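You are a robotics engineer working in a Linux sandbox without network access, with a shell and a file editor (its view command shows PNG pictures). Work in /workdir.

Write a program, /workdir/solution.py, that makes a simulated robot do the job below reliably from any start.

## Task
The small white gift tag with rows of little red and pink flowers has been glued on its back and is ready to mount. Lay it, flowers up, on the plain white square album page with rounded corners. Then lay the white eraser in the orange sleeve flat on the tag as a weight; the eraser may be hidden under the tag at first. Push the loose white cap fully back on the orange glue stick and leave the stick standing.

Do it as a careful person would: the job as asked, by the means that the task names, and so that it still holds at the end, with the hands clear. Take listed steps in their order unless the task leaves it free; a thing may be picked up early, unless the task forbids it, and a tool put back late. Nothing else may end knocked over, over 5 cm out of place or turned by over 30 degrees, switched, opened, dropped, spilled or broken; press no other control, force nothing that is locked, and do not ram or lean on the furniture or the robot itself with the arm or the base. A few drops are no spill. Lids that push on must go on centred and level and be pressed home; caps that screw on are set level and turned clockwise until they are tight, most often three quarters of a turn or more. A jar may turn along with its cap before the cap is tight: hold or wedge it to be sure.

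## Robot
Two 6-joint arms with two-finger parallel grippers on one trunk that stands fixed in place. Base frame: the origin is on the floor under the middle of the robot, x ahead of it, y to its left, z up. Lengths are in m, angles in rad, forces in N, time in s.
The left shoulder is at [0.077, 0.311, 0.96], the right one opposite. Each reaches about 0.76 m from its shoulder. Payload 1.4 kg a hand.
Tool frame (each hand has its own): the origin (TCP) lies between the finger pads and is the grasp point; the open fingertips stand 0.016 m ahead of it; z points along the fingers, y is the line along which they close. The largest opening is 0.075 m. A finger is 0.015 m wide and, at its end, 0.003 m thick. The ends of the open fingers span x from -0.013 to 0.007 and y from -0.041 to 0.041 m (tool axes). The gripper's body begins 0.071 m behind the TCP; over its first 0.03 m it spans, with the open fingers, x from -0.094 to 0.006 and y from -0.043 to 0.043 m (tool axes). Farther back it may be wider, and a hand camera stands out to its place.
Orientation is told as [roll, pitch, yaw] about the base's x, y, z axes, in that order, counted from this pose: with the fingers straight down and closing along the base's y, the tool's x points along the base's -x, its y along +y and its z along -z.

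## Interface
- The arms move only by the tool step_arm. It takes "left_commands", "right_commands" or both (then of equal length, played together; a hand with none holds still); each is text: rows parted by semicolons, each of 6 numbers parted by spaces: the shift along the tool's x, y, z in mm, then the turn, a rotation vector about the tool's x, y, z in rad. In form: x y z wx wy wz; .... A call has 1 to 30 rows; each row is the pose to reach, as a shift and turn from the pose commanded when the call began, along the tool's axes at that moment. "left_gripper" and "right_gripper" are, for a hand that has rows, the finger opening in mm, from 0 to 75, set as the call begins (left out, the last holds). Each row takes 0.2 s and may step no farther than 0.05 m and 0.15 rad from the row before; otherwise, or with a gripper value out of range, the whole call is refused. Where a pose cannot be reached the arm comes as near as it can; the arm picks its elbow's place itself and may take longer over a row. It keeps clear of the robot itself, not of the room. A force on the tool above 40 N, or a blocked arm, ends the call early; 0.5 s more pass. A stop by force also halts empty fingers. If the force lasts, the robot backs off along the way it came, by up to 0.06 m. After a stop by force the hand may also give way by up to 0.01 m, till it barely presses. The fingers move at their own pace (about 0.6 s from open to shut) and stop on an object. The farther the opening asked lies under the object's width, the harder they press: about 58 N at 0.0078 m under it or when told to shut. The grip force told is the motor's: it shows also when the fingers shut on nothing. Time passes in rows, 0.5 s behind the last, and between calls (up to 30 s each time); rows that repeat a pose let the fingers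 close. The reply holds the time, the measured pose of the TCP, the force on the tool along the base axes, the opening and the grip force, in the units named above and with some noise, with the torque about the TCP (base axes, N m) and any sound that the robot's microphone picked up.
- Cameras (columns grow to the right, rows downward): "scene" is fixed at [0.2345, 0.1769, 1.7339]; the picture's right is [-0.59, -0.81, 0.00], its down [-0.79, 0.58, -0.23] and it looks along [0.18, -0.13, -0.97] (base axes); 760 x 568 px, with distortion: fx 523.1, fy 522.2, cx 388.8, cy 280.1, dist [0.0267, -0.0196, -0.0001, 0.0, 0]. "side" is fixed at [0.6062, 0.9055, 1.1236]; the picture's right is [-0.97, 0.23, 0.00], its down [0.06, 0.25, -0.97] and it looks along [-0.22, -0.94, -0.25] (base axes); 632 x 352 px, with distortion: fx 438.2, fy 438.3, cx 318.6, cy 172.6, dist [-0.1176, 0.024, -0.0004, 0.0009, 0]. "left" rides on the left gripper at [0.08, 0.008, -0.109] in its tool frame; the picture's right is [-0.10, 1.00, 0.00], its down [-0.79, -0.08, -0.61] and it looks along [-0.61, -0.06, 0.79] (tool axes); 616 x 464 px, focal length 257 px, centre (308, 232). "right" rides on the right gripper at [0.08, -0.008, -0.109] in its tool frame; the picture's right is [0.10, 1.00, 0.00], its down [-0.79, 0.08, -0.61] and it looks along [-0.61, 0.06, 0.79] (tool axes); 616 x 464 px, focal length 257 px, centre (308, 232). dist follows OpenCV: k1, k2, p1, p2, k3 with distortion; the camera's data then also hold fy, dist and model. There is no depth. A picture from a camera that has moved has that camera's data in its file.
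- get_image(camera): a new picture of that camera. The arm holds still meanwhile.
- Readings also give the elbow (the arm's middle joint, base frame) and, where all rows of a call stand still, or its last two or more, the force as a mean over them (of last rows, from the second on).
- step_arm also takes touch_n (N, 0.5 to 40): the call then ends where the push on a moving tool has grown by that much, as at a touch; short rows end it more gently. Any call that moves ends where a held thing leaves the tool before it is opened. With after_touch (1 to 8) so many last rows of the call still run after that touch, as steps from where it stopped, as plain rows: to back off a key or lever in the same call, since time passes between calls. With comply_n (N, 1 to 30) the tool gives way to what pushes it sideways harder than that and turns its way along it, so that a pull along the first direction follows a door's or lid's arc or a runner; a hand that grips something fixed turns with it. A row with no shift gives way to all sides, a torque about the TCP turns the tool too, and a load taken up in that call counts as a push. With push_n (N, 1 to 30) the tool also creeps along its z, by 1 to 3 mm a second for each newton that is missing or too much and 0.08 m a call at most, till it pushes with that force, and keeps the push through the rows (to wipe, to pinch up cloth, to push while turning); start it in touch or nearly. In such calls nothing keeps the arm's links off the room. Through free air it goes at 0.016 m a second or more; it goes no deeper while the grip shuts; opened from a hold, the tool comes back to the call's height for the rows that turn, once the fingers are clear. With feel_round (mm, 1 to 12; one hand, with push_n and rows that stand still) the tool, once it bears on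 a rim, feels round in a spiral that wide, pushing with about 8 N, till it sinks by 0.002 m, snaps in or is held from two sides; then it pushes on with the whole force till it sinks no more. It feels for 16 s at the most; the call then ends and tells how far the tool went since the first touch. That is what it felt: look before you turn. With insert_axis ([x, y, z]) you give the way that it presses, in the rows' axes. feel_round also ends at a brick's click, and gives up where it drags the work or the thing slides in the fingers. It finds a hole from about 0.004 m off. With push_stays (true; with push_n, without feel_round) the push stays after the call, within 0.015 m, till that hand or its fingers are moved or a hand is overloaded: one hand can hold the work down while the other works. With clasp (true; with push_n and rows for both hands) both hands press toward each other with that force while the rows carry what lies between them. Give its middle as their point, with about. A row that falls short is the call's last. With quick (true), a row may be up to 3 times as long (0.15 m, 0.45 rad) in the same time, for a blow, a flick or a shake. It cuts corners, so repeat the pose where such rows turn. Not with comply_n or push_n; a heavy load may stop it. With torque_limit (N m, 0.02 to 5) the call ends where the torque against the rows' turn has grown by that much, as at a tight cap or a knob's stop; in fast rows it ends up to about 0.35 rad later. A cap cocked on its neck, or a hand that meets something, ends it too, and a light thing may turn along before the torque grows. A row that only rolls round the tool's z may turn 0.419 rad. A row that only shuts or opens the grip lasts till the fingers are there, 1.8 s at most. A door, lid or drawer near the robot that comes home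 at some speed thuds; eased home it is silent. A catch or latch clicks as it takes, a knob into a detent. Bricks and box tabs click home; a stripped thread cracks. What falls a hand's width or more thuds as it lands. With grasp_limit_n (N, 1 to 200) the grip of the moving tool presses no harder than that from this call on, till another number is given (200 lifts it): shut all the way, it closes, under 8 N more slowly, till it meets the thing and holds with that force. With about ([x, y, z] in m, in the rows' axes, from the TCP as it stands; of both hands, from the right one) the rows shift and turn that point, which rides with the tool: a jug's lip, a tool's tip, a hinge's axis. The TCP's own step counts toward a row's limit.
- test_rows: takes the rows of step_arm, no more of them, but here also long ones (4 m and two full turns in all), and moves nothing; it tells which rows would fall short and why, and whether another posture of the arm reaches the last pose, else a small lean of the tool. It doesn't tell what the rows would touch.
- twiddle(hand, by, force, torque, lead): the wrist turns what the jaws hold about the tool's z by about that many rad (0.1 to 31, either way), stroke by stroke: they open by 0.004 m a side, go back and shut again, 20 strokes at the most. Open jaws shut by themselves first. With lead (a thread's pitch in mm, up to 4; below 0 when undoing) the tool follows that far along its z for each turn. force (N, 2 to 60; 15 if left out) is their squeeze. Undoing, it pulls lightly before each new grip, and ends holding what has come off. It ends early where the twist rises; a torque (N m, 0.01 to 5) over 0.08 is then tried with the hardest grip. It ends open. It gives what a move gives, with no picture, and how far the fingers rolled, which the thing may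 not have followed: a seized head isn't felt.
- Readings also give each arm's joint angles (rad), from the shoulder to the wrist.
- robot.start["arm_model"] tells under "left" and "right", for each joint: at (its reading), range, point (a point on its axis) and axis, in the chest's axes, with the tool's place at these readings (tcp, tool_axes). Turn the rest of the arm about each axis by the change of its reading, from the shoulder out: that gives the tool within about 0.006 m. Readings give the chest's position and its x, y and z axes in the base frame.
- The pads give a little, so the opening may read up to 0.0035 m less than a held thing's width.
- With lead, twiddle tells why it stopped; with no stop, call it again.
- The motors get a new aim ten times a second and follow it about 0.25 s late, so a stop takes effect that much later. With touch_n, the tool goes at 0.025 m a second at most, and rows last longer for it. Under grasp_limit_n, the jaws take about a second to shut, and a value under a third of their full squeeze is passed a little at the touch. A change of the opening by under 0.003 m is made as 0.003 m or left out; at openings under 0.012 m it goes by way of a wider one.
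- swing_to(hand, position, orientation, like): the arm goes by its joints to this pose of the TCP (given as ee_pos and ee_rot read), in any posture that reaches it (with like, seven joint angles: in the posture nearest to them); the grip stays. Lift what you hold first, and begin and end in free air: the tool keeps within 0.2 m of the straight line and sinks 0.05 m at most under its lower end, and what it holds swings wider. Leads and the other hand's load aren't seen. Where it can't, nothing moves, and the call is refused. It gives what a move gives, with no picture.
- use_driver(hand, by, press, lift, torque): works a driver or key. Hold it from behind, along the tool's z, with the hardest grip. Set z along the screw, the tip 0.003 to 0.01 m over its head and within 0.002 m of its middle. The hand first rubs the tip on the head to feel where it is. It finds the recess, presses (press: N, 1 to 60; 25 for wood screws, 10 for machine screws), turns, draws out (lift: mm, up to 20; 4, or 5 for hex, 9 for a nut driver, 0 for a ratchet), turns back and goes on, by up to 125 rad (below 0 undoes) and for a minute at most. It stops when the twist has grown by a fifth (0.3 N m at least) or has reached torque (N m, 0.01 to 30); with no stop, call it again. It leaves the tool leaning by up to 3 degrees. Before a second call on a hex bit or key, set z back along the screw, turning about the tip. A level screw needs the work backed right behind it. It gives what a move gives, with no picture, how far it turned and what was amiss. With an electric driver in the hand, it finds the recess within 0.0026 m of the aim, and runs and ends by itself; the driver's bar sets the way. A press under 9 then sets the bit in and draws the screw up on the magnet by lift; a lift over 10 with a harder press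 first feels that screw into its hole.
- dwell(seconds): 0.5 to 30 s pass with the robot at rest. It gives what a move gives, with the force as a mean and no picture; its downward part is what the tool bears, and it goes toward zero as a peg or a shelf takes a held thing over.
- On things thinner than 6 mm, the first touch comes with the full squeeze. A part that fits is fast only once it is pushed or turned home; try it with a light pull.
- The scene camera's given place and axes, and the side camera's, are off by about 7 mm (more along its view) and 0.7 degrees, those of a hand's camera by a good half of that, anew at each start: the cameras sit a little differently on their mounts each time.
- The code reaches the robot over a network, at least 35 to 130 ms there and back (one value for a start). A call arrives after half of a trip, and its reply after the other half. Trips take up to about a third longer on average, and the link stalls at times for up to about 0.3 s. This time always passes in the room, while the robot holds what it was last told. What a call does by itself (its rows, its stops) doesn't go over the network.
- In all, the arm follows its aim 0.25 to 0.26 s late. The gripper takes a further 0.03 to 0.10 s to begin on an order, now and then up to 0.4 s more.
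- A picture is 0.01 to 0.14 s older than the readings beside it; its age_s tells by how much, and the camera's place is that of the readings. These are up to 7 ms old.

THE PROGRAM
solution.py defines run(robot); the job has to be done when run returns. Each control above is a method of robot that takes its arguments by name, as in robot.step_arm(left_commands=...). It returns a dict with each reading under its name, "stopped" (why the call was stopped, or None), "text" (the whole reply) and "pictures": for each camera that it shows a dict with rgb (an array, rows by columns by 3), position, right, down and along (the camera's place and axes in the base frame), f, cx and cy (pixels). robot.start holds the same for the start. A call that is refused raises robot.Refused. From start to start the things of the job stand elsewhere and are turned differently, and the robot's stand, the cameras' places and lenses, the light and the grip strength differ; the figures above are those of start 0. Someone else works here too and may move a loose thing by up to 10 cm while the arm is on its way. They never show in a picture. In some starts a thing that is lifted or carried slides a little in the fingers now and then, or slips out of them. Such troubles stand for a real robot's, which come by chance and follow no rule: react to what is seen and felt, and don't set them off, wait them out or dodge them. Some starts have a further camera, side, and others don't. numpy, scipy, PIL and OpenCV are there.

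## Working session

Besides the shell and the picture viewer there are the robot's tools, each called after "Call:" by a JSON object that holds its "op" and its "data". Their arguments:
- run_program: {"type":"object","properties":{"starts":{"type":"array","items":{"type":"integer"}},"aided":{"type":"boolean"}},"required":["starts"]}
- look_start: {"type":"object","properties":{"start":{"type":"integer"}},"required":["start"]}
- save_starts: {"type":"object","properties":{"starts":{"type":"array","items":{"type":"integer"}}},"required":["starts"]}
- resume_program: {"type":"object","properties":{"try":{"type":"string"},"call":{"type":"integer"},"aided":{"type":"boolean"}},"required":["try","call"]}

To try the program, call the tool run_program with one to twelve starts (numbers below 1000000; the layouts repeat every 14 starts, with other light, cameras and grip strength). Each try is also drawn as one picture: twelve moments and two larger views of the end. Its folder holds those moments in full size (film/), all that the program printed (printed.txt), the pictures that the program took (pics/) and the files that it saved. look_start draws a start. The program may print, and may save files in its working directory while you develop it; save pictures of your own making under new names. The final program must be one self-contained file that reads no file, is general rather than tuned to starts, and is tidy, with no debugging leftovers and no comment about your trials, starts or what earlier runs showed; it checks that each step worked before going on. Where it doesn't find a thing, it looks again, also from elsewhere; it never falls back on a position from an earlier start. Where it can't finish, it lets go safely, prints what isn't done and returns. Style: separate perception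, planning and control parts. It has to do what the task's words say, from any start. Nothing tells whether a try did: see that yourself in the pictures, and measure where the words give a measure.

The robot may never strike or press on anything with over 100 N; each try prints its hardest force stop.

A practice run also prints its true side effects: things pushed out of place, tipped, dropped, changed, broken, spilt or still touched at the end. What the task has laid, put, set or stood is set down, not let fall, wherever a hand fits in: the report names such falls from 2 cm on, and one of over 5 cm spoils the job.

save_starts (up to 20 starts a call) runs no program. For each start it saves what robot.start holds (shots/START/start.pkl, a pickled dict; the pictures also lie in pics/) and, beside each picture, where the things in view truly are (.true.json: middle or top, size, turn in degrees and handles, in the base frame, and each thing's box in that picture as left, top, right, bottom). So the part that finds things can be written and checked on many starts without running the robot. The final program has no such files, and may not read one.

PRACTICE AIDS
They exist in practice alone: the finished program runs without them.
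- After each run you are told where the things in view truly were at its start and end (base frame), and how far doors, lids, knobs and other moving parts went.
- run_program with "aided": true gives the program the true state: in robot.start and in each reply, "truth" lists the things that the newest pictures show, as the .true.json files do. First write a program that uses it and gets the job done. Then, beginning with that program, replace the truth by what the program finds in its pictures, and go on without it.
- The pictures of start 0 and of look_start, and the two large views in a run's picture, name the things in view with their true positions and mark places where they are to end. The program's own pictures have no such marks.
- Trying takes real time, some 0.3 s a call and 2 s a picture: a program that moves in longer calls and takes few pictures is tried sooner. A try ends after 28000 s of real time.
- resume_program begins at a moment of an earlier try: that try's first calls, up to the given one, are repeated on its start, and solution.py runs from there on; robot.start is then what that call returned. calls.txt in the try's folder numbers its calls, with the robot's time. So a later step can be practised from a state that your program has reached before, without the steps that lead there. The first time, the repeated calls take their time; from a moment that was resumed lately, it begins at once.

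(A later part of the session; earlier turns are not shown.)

Call:
{"op": "run_program", "data": {"starts": [86,87,88,89,90,91,92,93,94,95,96,97], "aided": true}}

```text
start 86: the program ran to its end; ended at 122 s after 102 calls; force stops 0; side effects: none; picture: runs/066_start86/film.png
truly, at the start (base frame, m): floral tag middle [0.499, 0.26, 0.772], turned -90.0 degrees; album page middle [0.594, 0.105, 0.76], turned 44.0 degrees; eraser middle [0.5, 0.26, 0.766], turned -90.0 degrees; glue stick middle [0.596, -0.162, 0.803], turned -56.0 degrees; glue stick cap middle [0.44, -0.15, 0.777], turned -90.0 degrees; glue core middle [0.596, -0.162, 0.823], slid to -0.0 (shut 0.0, open 0.012); glue stick knob middle [0.596, -0.162, 0.764], turned to -0.0 degrees (shut 0.0, open 720.0)
truly, at the end (base frame, m): floral tag middle [0.595, 0.102, 0.761], turned -136.0 degrees; album page middle [0.594, 0.105, 0.76], turned 44.0 degrees; eraser middle [0.592, 0.101, 0.767], turned -135.0 degrees; glue stick middle [0.595, -0.163, 0.803], turned -55.0 degrees
truly, parts that move: glue core slides from 0 (shut) to 12 (open) mm: -0 at the start, -0 to -0 on the way, -0 at the end; glue stick knob turns from 0 (shut) to 720 (open) degrees: -0 at the start, -0 to -0 on the way, -0 at the end; clip jaw turns from 0 (shut) to 32 (open) degrees: 2 at the start, 2 to 2 on the way, 2 at the end; tag end turns from 0 (shut) to 80 (open) degrees: 0 at the start, 0 to 0 on the way, 0 at the end; tin lid turns from 0 (shut) to 115 (open) degrees: -0 at the start, -0 to -0 on the way, -0 at the end; booklet cover turns from 0 (shut) to 178 (open) degrees: -0 at the start, -0 to -0 on the way, -0 at the end; tag end turns from 0 (shut) to 80 (open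) degrees: -0 at the start, -0 to -0 on the way, -0 at the end; tag end turns from 0 (shut) to 80 (open) degrees: 0 at the start, 0 to 0 on the way, 0 at the end

start 87: the program ran to its end; ended at 118 s after 110 calls; force stops 0; side effects: none; picture: runs/066_start87/film.png
truly, at the start (base frame, m): floral tag middle [0.499, 0.26, 0.772], turned -90.0 degrees; album page middle [0.531, 0.076, 0.76], turned 136.0 degrees; eraser middle [0.5, 0.26, 0.766], turned -90.0 degrees; glue stick middle [0.544, -0.124, 0.803], turned -104.0 degrees; glue stick cap middle [0.44, -0.15, 0.777], turned -90.0 degrees; glue core middle [0.544, -0.124, 0.823], slid to -0.0 (shut 0.0, open 0.012); glue stick knob middle [0.544, -0.124, 0.764], turned to -0.0 degrees (shut 0.0, open 720.0)
truly, at the end (base frame, m): floral tag middle [0.534, 0.074, 0.761], turned -134.0 degrees; album page middle [0.531, 0.076, 0.76], turned 136.0 degrees; eraser middle [0.531, 0.072, 0.767], turned -133.0 degrees; glue stick middle [0.544, -0.124, 0.803], turned -104.0 degrees
truly, parts that move: glue core slides from 0 (shut) to 12 (open) mm: -0 at the start, -0 to -0 on the way, 0 at the end; glue stick knob turns from 0 (shut) to 720 (open) degrees: -0 at the start, -0 to -0 on the way, 0 at the end; clip jaw turns from 0 (shut) to 32 (open) degrees: 2 at the start, 2 to 2 on the way, 2 at the end; tag end turns from 0 (shut) to 80 (open) degrees: 0 at the start, 0 to 0 on the way, 0 at the end; tin lid turns from 0 (shut) to 115 (open) degrees: -0 at the start, -0 to -0 on the way, -0 at the end; booklet cover turns from 0 (shut) to 178 (open) degrees: -0 at the start, -0 to -0 on the way, -0 at the end; tag end turns from 0 (shut) to 80 (open) degrees: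 0 at the start, 0 to 0 on the way, 0 at the end; tag end turns from 0 (shut) to 80 (open) degrees: -0 at the start, -0 to -0 on the way, -0 at the end

start 88: the program ran to its end; ended at 129 s after 107 calls; force stops 0; side effects: none; picture: runs/066_start88/film.png
truly, at the start (base frame, m): floral tag middle [0.499, 0.21, 0.772], turned -90.0 degrees; album page middle [0.586, -0.077, 0.76], turned -80.0 degrees; eraser middle [0.5, 0.21, 0.766], turned -90.0 degrees; glue stick middle [0.453, -0.326, 0.803], turned -100.0 degrees; glue core middle [0.453, -0.326, 0.823], slid to -0.0 (shut 0.0, open 0.012); glue stick cap middle [0.44, -0.2, 0.777], turned -90.0 degrees; glue stick knob middle [0.453, -0.326, 0.764], turned to -0.0 degrees (shut 0.0, open 720.0); plain gift tag middle [0.683, 0.415, 0.76], turned 121.0 degrees
truly, at the end (base frame, m): floral tag middle [0.586, -0.079, 0.761], turned -150.0 degrees; album page middle [0.586, -0.077, 0.76], turned -80.0 degrees; eraser middle [0.584, -0.078, 0.767], turned -148.0 degrees; glue stick middle [0.452, -0.327, 0.803], turned -100.0 degrees; glue stick cap middle [0.452, -0.327, 0.841], turned -110.0 degrees; glue core middle [0.452, -0.327, 0.823], slid to 0.0 (shut 0.0, open 0.012); glue stick knob middle [0.452, -0.327, 0.764], turned to 0.0 degrees (shut 0.0, open 720.0)
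truly, parts that move: glue core slides from 0 (shut) to 12 (open) mm: -0 at the start, -0 to -0 on the way, 0 at the end; glue stick knob turns from 0 (shut) to 720 (open) degrees: -0 at the start, -0 to -0 on the way, 0 at the end; clip jaw turns from 0 (shut) to 32 (open) degrees: 2 at the start, 2 to 2 on the way, 2 at the end; tag end turns from 0 (shut) to 80 (open) degrees: 0 at the start, 0 to 0 on the way, 0 at the end; tin lid turns from 0 (shut) to 115 (open) degrees: -0 at the start, -0 to -0 on the way, -0 at the end; booklet cover turns from 0 (shut) to 178 (open) degrees: -0 at the start, -0 to -0 on the way, -0 at the end; tag end turns from 0 (shut) to 80 (open) degrees: -0 at the start, -0 to -0 on the way, -0 at the end; tag end turns from 0 (shut) to 80 (open) degrees: 0 at the start, 0 to 0 on the way, 0 at the end

start 89: the program ran to its end; ended at 123 s after 105 calls; force stops 0; side effects: none; picture: runs/066_start89/film.png
truly, at the start (base frame, m): floral tag middle [0.499, 0.21, 0.772], turned -90.0 degrees; album page middle [0.452, 0.008, 0.76], turned 45.0 degrees; eraser middle [0.5, 0.21, 0.766], turned -90.0 degrees; glue stick middle [0.591, -0.196, 0.803], turned 0.0 degrees; glue stick cap middle [0.44, -0.2, 0.777], turned -90.0 degrees; glue core middle [0.591, -0.196, 0.823], slid to -0.0 (shut 0.0, open 0.012); glue stick knob middle [0.591, -0.196, 0.764], turned to -0.0 degrees (shut 0.0, open 720.0)
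truly, at the end (base frame, m): floral tag middle [0.455, 0.006, 0.761], turned -137.0 degrees; album page middle [0.452, 0.008, 0.76], turned 45.0 degrees; eraser middle [0.452, 0.005, 0.767], turned -135.0 degrees; glue stick middle [0.591, -0.196, 0.803], turned 0.0 degrees; glue stick cap middle [0.591, -0.196, 0.841], turned -97.0 degrees
truly, parts that move: glue core slides from 0 (shut) to 12 (open) mm: -0 at the start, -0 to -0 on the way, -0 at the end; glue stick knob turns from 0 (shut) to 720 (open) degrees: -0 at the start, -0 to -0 on the way, -0 at the end; clip jaw turns from 0 (shut) to 32 (open) degrees: 2 at the start, 2 to 2 on the way, 2 at the end; tag end turns from 0 (shut) to 80 (open) degrees: 0 at the start, 0 to 0 on the way, 0 at the end; tin lid turns from 0 (shut) to 115 (open) degrees: -0 at the start, -0 to -0 on the way, -0 at the end; booklet cover turns from 0 (shut) to 178 (open) degrees: -0 at the start, -0 to -0 on the way, -0 at the end; tag end turns from 0 (shut) to 80 (open) degrees: -0 at the start, -0 to -0 on the way, -0 at the end; tag end turns from 0 (shut) to 80 (open) degrees: 0 at the start, 0 to 0 on the way, 0 at the end

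start 90: the program ran to its end; ended at 148 s after 128 calls; force stops 0; side effects: none; picture: runs/066_start90/film.png
truly, at the start (base frame, m): floral tag middle [0.499, 0.26, 0.772], turned -90.0 degrees; album page middle [0.531, -0.038, 0.76], turned 34.0 degrees; eraser middle [0.5, 0.26, 0.766], turned -90.0 degrees; glue stick middle [0.603, -0.134, 0.803], turned 88.0 degrees; glue stick cap middle [0.44, -0.15, 0.777], turned -90.0 degrees; glue core middle [0.603, -0.134, 0.823], slid to -0.0 (shut 0.0, open 0.012); glue stick knob middle [0.603, -0.134, 0.764], turned to -0.0 degrees (shut 0.0, open 720.0)
truly, at the end (base frame, m): floral tag middle [0.532, -0.042, 0.761], turned -147.0 degrees; album page middle [0.531, -0.038, 0.76], turned 34.0 degrees; eraser middle [0.529, -0.043, 0.767], turned -148.0 degrees; glue stick middle [0.601, -0.136, 0.803], turned 89.0 degrees
truly, parts that move: glue core slides from 0 (shut) to 12 (open) mm: -0 at the start, -0 to -0 on the way, -0 at the end; glue stick knob turns from 0 (shut) to 720 (open) degrees: -0 at the start, -0 to -0 on the way, -0 at the end; clip jaw turns from 0 (shut) to 32 (open) degrees: 2 at the start, 2 to 2 on the way, 2 at the end; tag end turns from 0 (shut) to 80 (open) degrees: 0 at the start, 0 to 0 on the way, 0 at the end; tin lid turns from 0 (shut) to 115 (open) degrees: -0 at the start, -0 to -0 on the way, -0 at the end; booklet cover turns from 0 (shut) to 178 (open) degrees: -0 at the start, -0 to -0 on the way, -0 at the end; tag end turns from 0 (shut) to 80 (open) degrees: -0 at the start, -0 to -0 on the way, -0 at the end; tag end turns from 0 (shut) to 80 (open) degrees: 0 at the start, 0 to 0 on the way, 0 at the end

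start 91: the program ran to its end; ended at 118 s after 110 calls; force stops 0; side effects: none; picture: runs/066_start91/film.png
truly, at the start (base frame, m): floral tag middle [0.499, 0.21, 0.772], turned -90.0 degrees; album page middle [0.446, 0.028, 0.76], turned 34.0 degrees; eraser middle [0.5, 0.21, 0.766], turned -90.0 degrees; glue stick middle [0.515, -0.344, 0.803], turned -141.0 degrees; glue stick cap middle [0.44, -0.2, 0.777], turned -90.0 degrees; glue core middle [0.515, -0.344, 0.823], slid to -0.0 (shut 0.0, open 0.012); glue stick knob middle [0.515, -0.344, 0.764], turned to -0.0 degrees (shut 0.0, open 720.0)
truly, at the end (base frame, m): floral tag middle [0.444, 0.026, 0.761], turned -147.0 degrees; album page middle [0.446, 0.028, 0.76], turned 34.0 degrees; eraser middle [0.441, 0.026, 0.767], turned -147.0 degrees; glue stick middle [0.513, -0.345, 0.803], turned -140.0 degrees; glue stick cap middle [0.513, -0.345, 0.841], turned -109.0 degrees; glue core middle [0.513, -0.345, 0.823], slid to 0.0 (shut 0.0, open 0.012); glue stick knob middle [0.513, -0.345, 0.764], turned to 0.0 degrees (shut 0.0, open 720.0)
truly, parts that move: glue core slides from 0 (shut) to 12 (open) mm: -0 at the start, -0 to -0 on the way, 0 at the end; glue stick knob turns from 0 (shut) to 720 (open) degrees: -0 at the start, -0 to -0 on the way, 0 at the end; clip jaw turns from 0 (shut) to 32 (open) degrees: 2 at the start, 2 to 2 on the way, 2 at the end; tag end turns from 0 (shut) to 80 (open) degrees: 0 at the start, 0 to 0 on the way, 0 at the end; tin lid turns from 0 (shut) to 115 (open) degrees: -0 at the start, -0 to -0 on the way, -0 at the end; booklet cover turns from 0 (shut) to 178 (open) degrees: -0 at the start, -0 to -0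 on the way, -0 at the end; tag end turns from 0 (shut) to 80 (open) degrees: -0 at the start, -0 to -0 on the way, -0 at the end; tag end turns from 0 (shut) to 80 (open) degrees: 0 at the start, 0 to 0 on the way, -0 at the end

start 92: the program ran to its end; ended at 126 s after 116 calls; force stops 0; side effects: none; picture: runs/066_start92/film.png
truly, at the start (base frame, m): floral tag middle [0.549, 0.21, 0.772], turned -90.0 degrees; album page middle [0.571, 0.095, 0.76], turned 118.0 degrees; eraser middle [0.55, 0.21, 0.766], turned -90.0 degrees; glue stick middle [0.464, -0.254, 0.803], turned 128.0 degrees; glue core middle [0.464, -0.254, 0.823], slid to -0.0 (shut 0.0, open 0.012); glue stick cap middle [0.49, -0.2, 0.777], turned -90.0 degrees; glue stick knob middle [0.464, -0.254, 0.764], turned to -0.0 degrees (shut 0.0, open 720.0)
truly, at the end (base frame, m): floral tag middle [0.574, 0.101, 0.761], turned -62.0 degrees; album page middle [0.571, 0.095, 0.76], turned 118.0 degrees; eraser middle [0.575, 0.099, 0.767], turned -61.0 degrees; glue stick middle [0.464, -0.254, 0.803], turned 128.0 degrees; glue stick cap middle [0.464, -0.254, 0.841], turned -120.0 degrees; glue core middle [0.464, -0.254, 0.823], slid to 0.0 (shut 0.0, open 0.012); glue stick knob middle [0.464, -0.254, 0.764], turned to 0.0 degrees (shut 0.0, open 720.0)
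truly, parts that move: glue core slides from 0 (shut) to 12 (open) mm: -0 at the start, -0 to -0 on the way, 0 at the end; glue stick knob turns from 0 (shut) to 720 (open) degrees: -0 at the start, -0 to -0 on the way, 0 at the end; clip jaw turns from 0 (shut) to 32 (open) degrees: 2 at the start, 2 to 2 on the way, 2 at the end; tag end turns from 0 (shut) to 80 (open) degrees: 0 at the start, 0 to 0 on the way, 0 at the end; tin lid turns from 0 (shut) to 115 (open) degrees: -0 at the start, -0 to -0 on the way, -0 at the end; booklet cover turns from 0 (shut) to 178 (open) degrees: -0 at the start, -0 to -0 on the way, -0 at the end; tag end turns from 0 (shut) to 80 (open) degrees: -0 at the start, -0 to -0 on the way, -0 at the end; tag end turns from 0 (shut) to 80 (open) degrees: -0 at the start, -0 to -0 on the way, -0 at the end

start 93: the program ran to its end; ended at 131 s after 109 calls; force stops 0; side effects: none; picture: runs/066_start93/film.png
truly, at the start (base frame, m): floral tag middle [0.449, 0.26, 0.772], turned -90.0 degrees; album page middle [0.499, 0.016, 0.76], turned 67.0 degrees; eraser middle [0.45, 0.26, 0.766], turned -90.0 degrees; glue stick middle [0.445, -0.126, 0.803], turned -148.0 degrees; glue core middle [0.445, -0.126, 0.823], slid to -0.0 (shut 0.0, open 0.012); glue stick cap middle [0.39, -0.15, 0.777], turned -90.0 degrees; glue stick knob middle [0.445, -0.126, 0.764], turned to -0.0 degrees (shut 0.0, open 720.0); plain gift tag middle [0.633, 0.465, 0.76], turned 121.0 degrees; tag end middle [0.656, 0.479, 0.76], turned to 0.0 degrees (shut 0.0, open 80.0)
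truly, at the end (base frame, m): floral tag middle [0.499, 0.014, 0.761], turned -115.0 degrees; album page middle [0.499, 0.016, 0.76], turned 67.0 degrees; eraser middle [0.498, 0.012, 0.767], turned -113.0 degrees; glue stick middle [0.444, -0.126, 0.803], turned -148.0 degrees; glue stick cap middle [0.444, -0.126, 0.841], turned -95.0 degrees; plain gift tag middle [0.633, 0.465, 0.76], turned 121.0 degrees; glue core middle [0.444, -0.126, 0.823], slid to -0.0 (shut 0.0, open 0.012); rubber stamp middle [0.65, -0.46, 0.792], turned -80.0 degrees
truly, parts that move: glue core slides from 0 (shut) to 12 (open) mm: -0 at the start, -0 to -0 on the way, -0 at the end; glue stick knob turns from 0 (shut) to 720 (open) degrees: -0 at the start, -0 to -0 on the way, -0 at the end; tag end turns from 0 (shut) to 80 (open) degrees: 0 at the start, 0 to 0 on the way, -0 at the end; tag end turns from 0 (shut) to 80 (open) degrees: 0 at the start, 0 to 0 on the way, 0 at the end; clip jaw turns from 0 (shut) to 32 (open) degrees: 2 at the start, 2 to 2 on the way, 2 at the end; tin lid turns from 0 (shut) to 115 (open) degrees: -0 at the start, -0 to -0 on the way, -0 at the end; tag end turns from 0 (shut) to 80 (open) degrees: 0 at the start, 0 to 0 on the way, 0 at the end; booklet cover turns from 0 (shut) to 178 (open) degrees: -0 at the start, -0 to -0 on the way, -0 at the end

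start 94: the program ran to its end; ended at 130 s after 115 calls; force stops 0; side effects: none; picture: runs/066_start94/film.png
truly, at the start (base frame, m): floral tag middle [0.499, 0.21, 0.772], turned -90.0 degrees; album page middle [0.482, -0.049, 0.76], turned 90.0 degrees; eraser middle [0.5, 0.21, 0.766], turned -90.0 degrees; glue stick middle [0.491, -0.258, 0.803], turned -103.0 degrees; glue core middle [0.491, -0.258, 0.823], slid to -0.0 (shut 0.0, open 0.012); glue stick cap middle [0.44, -0.2, 0.777], turned -90.0 degrees; glue stick knob middle [0.491, -0.258, 0.764], turned to -0.0 degrees (shut 0.0, open 720.0)
truly, at the end (base frame, m): floral tag middle [0.485, -0.046, 0.761], turned -91.0 degrees; album page middle [0.482, -0.049, 0.76], turned 90.0 degrees; eraser middle [0.485, -0.048, 0.767], turned -90.0 degrees; glue stick middle [0.49, -0.258, 0.803], turned -104.0 degrees; glue stick cap middle [0.49, -0.258, 0.841], turned -102.0 degrees; glue core middle [0.49, -0.258, 0.823], slid to 0.0 (shut 0.0, open 0.012); glue stick knob middle [0.49, -0.258, 0.764], turned to 0.4 degrees (shut 0.0, open 720.0)
truly, parts that move: glue core slides from 0 (shut) to 12 (open) mm: -0 at the start, -0 to -0 on the way, 0 at the end; glue stick knob turns from 0 (shut) to 720 (open) degrees: -0 at the start, -0 to 0.4 on the way, 0.4 at the end; clip jaw turns from 0 (shut) to 32 (open) degrees: 2 at the start, 2 to 2 on the way, 2 at the end; tag end turns from 0 (shut) to 80 (open) degrees: 0 at the start, 0 to 0 on the way, 0 at the end; tin lid turns from 0 (shut) to 115 (open) degrees: -0 at the start, -0 to -0 on the way, -0 at the end; booklet cover turns from 0 (shut) to 178 (open) degrees: -0 at the start, -0 to -0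 on the way, -0 at the end; tag end turns from 0 (shut) to 80 (open) degrees: -0 at the start, -0 to -0 on the way, -0 at the end; tag end turns from 0 (shut) to 80 (open) degrees: 0 at the start, 0 to 0 on the way, 0 at the end

start 95: the program ran to its end; ended at 120 s after 107 calls; force stops 0; side effects: none; picture: runs/066_start95/film.png
truly, at the start (base frame, m): floral tag middle [0.499, 0.21, 0.772], turned -90.0 degrees; album page middle [0.523, 0.034, 0.76], turned -85.0 degrees; eraser middle [0.5, 0.21, 0.766], turned -90.0 degrees; glue stick middle [0.622, -0.227, 0.803], turned 18.0 degrees; glue stick cap middle [0.44, -0.2, 0.777], turned -90.0 degrees; glue core middle [0.622, -0.227, 0.823], slid to -0.0 (shut 0.0, open 0.012); glue stick knob middle [0.622, -0.227, 0.764], turned to -0.0 degrees (shut 0.0, open 720.0)
truly, at the end (base frame, m): floral tag middle [0.526, 0.037, 0.761], turned -85.0 degrees; album page middle [0.523, 0.034, 0.76], turned -85.0 degrees; eraser middle [0.527, 0.034, 0.767], turned -85.0 degrees; glue stick middle [0.622, -0.227, 0.803], turned 18.0 degrees
truly, parts that move: glue core slides from 0 (shut) to 12 (open) mm: -0 at the start, -0 to -0 on the way, 0 at the end; glue stick knob turns from 0 (shut) to 720 (open) degrees: -0 at the start, -0 to -0 on the way, 0 at the end; clip jaw turns from 0 (shut) to 32 (open) degrees: 2 at the start, 2 to 2 on the way, 2 at the end; tag end turns from 0 (shut) to 80 (open) degrees: 0 at the start, 0 to 0 on the way, 0 at the end; tin lid turns from 0 (shut) to 115 (open) degrees: -0 at the start, -0 to -0 on the way, -0 at the end; booklet cover turns from 0 (shut) to 178 (open) degrees: -0 at the start, -0 to -0 on the way, -0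 at the end; tag end turns from 0 (shut) to 80 (open) degrees: -0 at the start, -0 to -0 on the way, -0 at the end; tag end turns from 0 (shut) to 80 (open) degrees: 0 at the start, 0 to 0 on the way, 0 at the end

start 96: the program ran to its end; ended at 130 s after 114 calls; force stops 0; side effects: none; picture: runs/066_start96/film.png
truly, at the start (base frame, m): floral tag middle [0.549, 0.21, 0.772], turned -90.0 degrees; album page middle [0.674, -0.007, 0.76], turned -150.0 degrees; eraser middle [0.55, 0.21, 0.766], turned -90.0 degrees; glue stick middle [0.543, -0.143, 0.803], turned -72.0 degrees; glue stick cap middle [0.49, -0.2, 0.777], turned -90.0 degrees; glue core middle [0.543, -0.143, 0.823], slid to -0.0 (shut 0.0, open 0.012); glue stick knob middle [0.543, -0.143, 0.764], turned to -0.0 degrees (shut 0.0, open 720.0)
truly, at the end (base frame, m): floral tag middle [0.675, -0.007, 0.761], turned -139.0 degrees; album page middle [0.674, -0.007, 0.76], turned -150.0 degrees; eraser middle [0.671, -0.008, 0.767], turned -126.0 degrees; glue stick middle [0.543, -0.143, 0.803], turned -72.0 degrees
truly, parts that move: glue core slides from 0 (shut) to 12 (open) mm: -0 at the start, -0 to -0 on the way, 0 at the end; glue stick knob turns from 0 (shut) to 720 (open) degrees: -0 at the start, -0 to -0 on the way, 0 at the end; tag end turns from 0 (shut) to 80 (open) degrees: 0 at the start, 0 to 0 on the way, 0 at the end; tin lid turns from 0 (shut) to 115 (open) degrees: -0 at the start, -0 to -0 on the way, -0 at the end; booklet cover turns from 0 (shut) to 178 (open) degrees: -0 at the start, -0 to -0 on the way, -0 at the end; tag end turns from 0 (shut) to 80 (open) degrees: -0 at the start, -0 to -0 on the way, -0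 at the end; tag end turns from 0 (shut) to 80 (open) degrees: 0 at the start, 0 to 0 on the way, 0 at the end; clip jaw turns from 0 (shut) to 32 (open) degrees: 2 at the start, 2 to 2.1 on the way, 2 at the end

start 97: the program ran to its end; ended at 114 s after 107 calls; force stops 0; side effects: none; picture: runs/066_start97/film.png
truly, at the start (base frame, m): floral tag middle [0.499, 0.21, 0.772], turned -90.0 degrees; album page middle [0.559, 0.062, 0.76], turned -159.0 degrees; eraser middle [0.5, 0.21, 0.766], turned -90.0 degrees; glue stick middle [0.61, -0.207, 0.803], turned -128.0 degrees; glue stick cap middle [0.44, -0.2, 0.777], turned -90.0 degrees; glue core middle [0.61, -0.207, 0.823], slid to -0.0 (shut 0.0, open 0.012); glue stick knob middle [0.61, -0.207, 0.764], turned to -0.0 degrees (shut 0.0, open 720.0)
truly, at the end (base frame, m): floral tag middle [0.56, 0.066, 0.761], turned -69.0 degrees; album page middle [0.559, 0.062, 0.76], turned -159.0 degrees; eraser middle [0.561, 0.062, 0.767], turned -67.0 degrees; glue stick middle [0.607, -0.208, 0.803], turned -128.0 degrees
truly, parts that move: glue core slides from 0 (shut) to 12 (open) mm: -0 at the start, -0 to -0 on the way, 0 at the end; glue stick knob turns from 0 (shut) to 720 (open) degrees: -0 at the start, -0 to -0 on the way, 0 at the end; clip jaw turns from 0 (shut) to 32 (open) degrees: 2 at the start, 2 to 2 on the way, 2 at the end; tag end turns from 0 (shut) to 80 (open) degrees: 0 at the start, 0 to 0 on the way, 0 at the end; tin lid turns from 0 (shut) to 115 (open) degrees: -0 at the start, -0 to -0 on the way, -0 at the end; booklet cover turns from 0 (shut) to 178 (open) degrees: -0 at the start, -0 to -0 on the way, -0 at the end;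 tag end turns from 0 (shut) to 80 (open) degrees: -0 at the start, -0 to -0 on the way, -0 at the end; tag end turns from 0 (shut) to 80 (open) degrees: 0 at the start, 0 to 0 on the way, 0 at the end
```

```bash
cd /workdir; python3 dev/margins.py 066; grep -H "TROUBLE\|SLID" runs/066_*/res.txt | cut -c1-200; for d in runs/066_*; do echo $d $(grep "  seat" $d/res.txt | tail -1 | cut -c1-140); done; grep -h "^    neck \[" runs/066_*/dev.txt | python3 -c "
import sys,numpy as np
q=[max(eval(l.split('neck')[1])) for l in sys.stdin]; print(len(q),np.percentile(q,[0,1,5,25,50]))"; cat runs/066_*/printed.txt
```

```text
capped-open 12 median 0.31 max 0.35 low 0.22:066_86 0.22:066_97 0.24:066_90 0.27:066_89 0.27:066_95 0.29:066_92 0.31:066_94
confirm 3 median 0.49 max 0.63 low 0.04:066_94/11 0.49:066_93/21 0.63:066_92/23
fit album page 72 median 0.97 max 0.99 low 0.92:066_88/14 0.93:066_90/16 0.94:066_88/6 0.95:066_88/7 0.95:066_91/15 0.95:066_94/19 0.96:066_86/15
fit cap 36 median 0.9 max 0.95 low 0.51:066_93/21 0.63:066_92/23 0.75:066_90/23 0.76:066_88/21 0.79:066_86/21 0.81:066_95/21 0.82:066_87/21
fit capped glue stick 12 median 0.78 max 0.83 low 0.7:066_86/31 0.7:066_90/37 0.73:066_97/31 0.74:066_93/32 0.77:066_95/31 0.78:066_89/31 0.78:066_92/34
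fit eraser 54 median 0.86 max 0.93 low 0.68:066_96/12 0.71:066_88/12 0.72:066_96/11 0.76:066_92/12 0.76:066_92/14 0.77:066_94/15 0.78:066_92/13
fit floral tag 36 median 0.94 max 0.96 low 0.9:066_96/2 0.91:066_87/2 0.91:066_91/3 0.91:066_94/1 0.91:066_94/2 0.91:066_95/2 0.92:066_89/2
fit glue stick 56 median 0.69 max 0.83 low 0.51:066_93/23 0.55:066_93/18 0.56:066_87/24 0.57:066_86/24 0.6:066_96/24 0.61:066_93/25 0.62:066_86/25
flowers long 24 median 64 max 65 low 63:066_87 63:066_88 63:066_93 63:066_96 63:066_96 64:066_86 64:066_86
flowers short 24 median 45 max 46 low 45:066_86 45:066_86 45:066_87 45:066_87 45:066_88 45:066_88 45:066_90
neck 62 median 0.74 max 0.81 low 0.66:066_91 0.67:066_91 0.68:066_87 0.68:066_91 0.69:066_86 0.69:066_86 0.69:066_87
ridge 12 median 2.13 max 2.36 low 2.05:066_87 2.06:066_95 2.09:066_96 2.1:066_89 2.11:066_86 2.11:066_88 2.13:066_91
runs/066_start88/res.txt:SLID [-0.53 -0.09 -0.13 -0.06 -3.01  0.07]
runs/066_start88/res.txt:SLID [-0.3   0.34 -0.46 -0.55 -2.62  0.25]
runs/066_start89/res.txt:SLID [ 0.47  0.37  0.73  0.05  3.29 -0.12]
runs/066_start89/res.txt:SLID [-0.42  0.09 -0.23 -0.46 -3.13  0.31]
runs/066_start90/res.txt:TROUBLE the eraser has moved tag[532,-42,761]-147/0 page[531,-38,760]34/0 eraser[495,332,766]-95/0 stick[603,-134,803]88/0 cap[440,-150,777]-90/0
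runs/066_start90/res.txt:SLID [ 0.85  0.16  0.94  0.1   4.85 -0.16]
runs/066_start90/res.txt:SLID [-0.66  0.08 -0.66 -0.29 -4.8   0.25]
runs/066_start92/res.txt:TROUBLE the eraser has moved tag[574,101,761]-62/0 page[571,95,760]118/0 eraser[496,241,766]-99/0 stick[464,-254,803]128/0 cap[490,-200,777]-90/0
runs/066_start92/res.txt:SLID [ 0.23  0.18  0.95 -0.56 -4.14  0.33]
runs/066_start93/res.txt:SLID [ 1.46  0.38  0.33 -0.17  2.76 -0.02]
runs/066_start94/res.txt:TROUBLE the eraser is no longer in its place tag[485,-46,761]-91/0 page[482,-49,760]90/0 eraser[422,152,766]-86/0 stick[491,-258,803]-103/0 cap[440,-200,777]-90/0
runs/066_start86 seat [-1.06 0. 13.03] tilt [ 0.31 -0.32 0. ] z 14.6 snap ((0.841, 0), 0)
runs/066_start87 seat [-0.15 0.04 12.45] tilt [-1.01 -0.04 0. ] z 12.7 snap ((0.841, 2), 1)
runs/066_start88 seat [-1.18 -0.37 13.08] tilt [0.26 0.22 0. ] z 13.5 snap ((0.841, 1), 1)
runs/066_start89 seat [-0.8 0.01 12.5 ] tilt [1.56 0.1 0. ] z 13.7 snap ((0.841, 2), 2)
runs/066_start90 seat [-0.69 -0.12 12.76] tilt [-0.09 -0.38 0. ] z 15.2 snap ((0.841, 0), 0)
runs/066_start91 seat [-0.39 -0.01 12.04] tilt [ 1.25 -0.06 0. ] z 13.6 snap ((0.841, 2), 2)
runs/066_start92 seat [-1.43 0.09 13.4 ] tilt [2.48 0.06 0. ] z 11.8 snap ((0.841, 2), 2)
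runs/066_start93 seat [-0.33 0.42 11.76] tilt [2.65 0.04 0. ] z 11.0 snap ((0.841, 2), 2)
runs/066_start94 seat [-1.52 -0.25 12.85] tilt [2.12 0.2 0. ] z 13.1 snap ((0.841, 2), 2)
runs/066_start95 seat [-1.25 0.05 12.77] tilt [1.72 0.13 0. ] z 13.3 snap ((0.841, 2), 2)
runs/066_start96 seat [-1.03 -0.18 12.93] tilt [-0.24 -0.2 0. ] z 13.9 snap ((0.841, 0), 0)
runs/066_start97 seat [-0.35 0.07 11.71] tilt [1.32 0.12 0. ] z 14.5 snap ((0.841, 1), 1)
62 [0.66   0.6661 0.6805 0.72   0.74  ]
```

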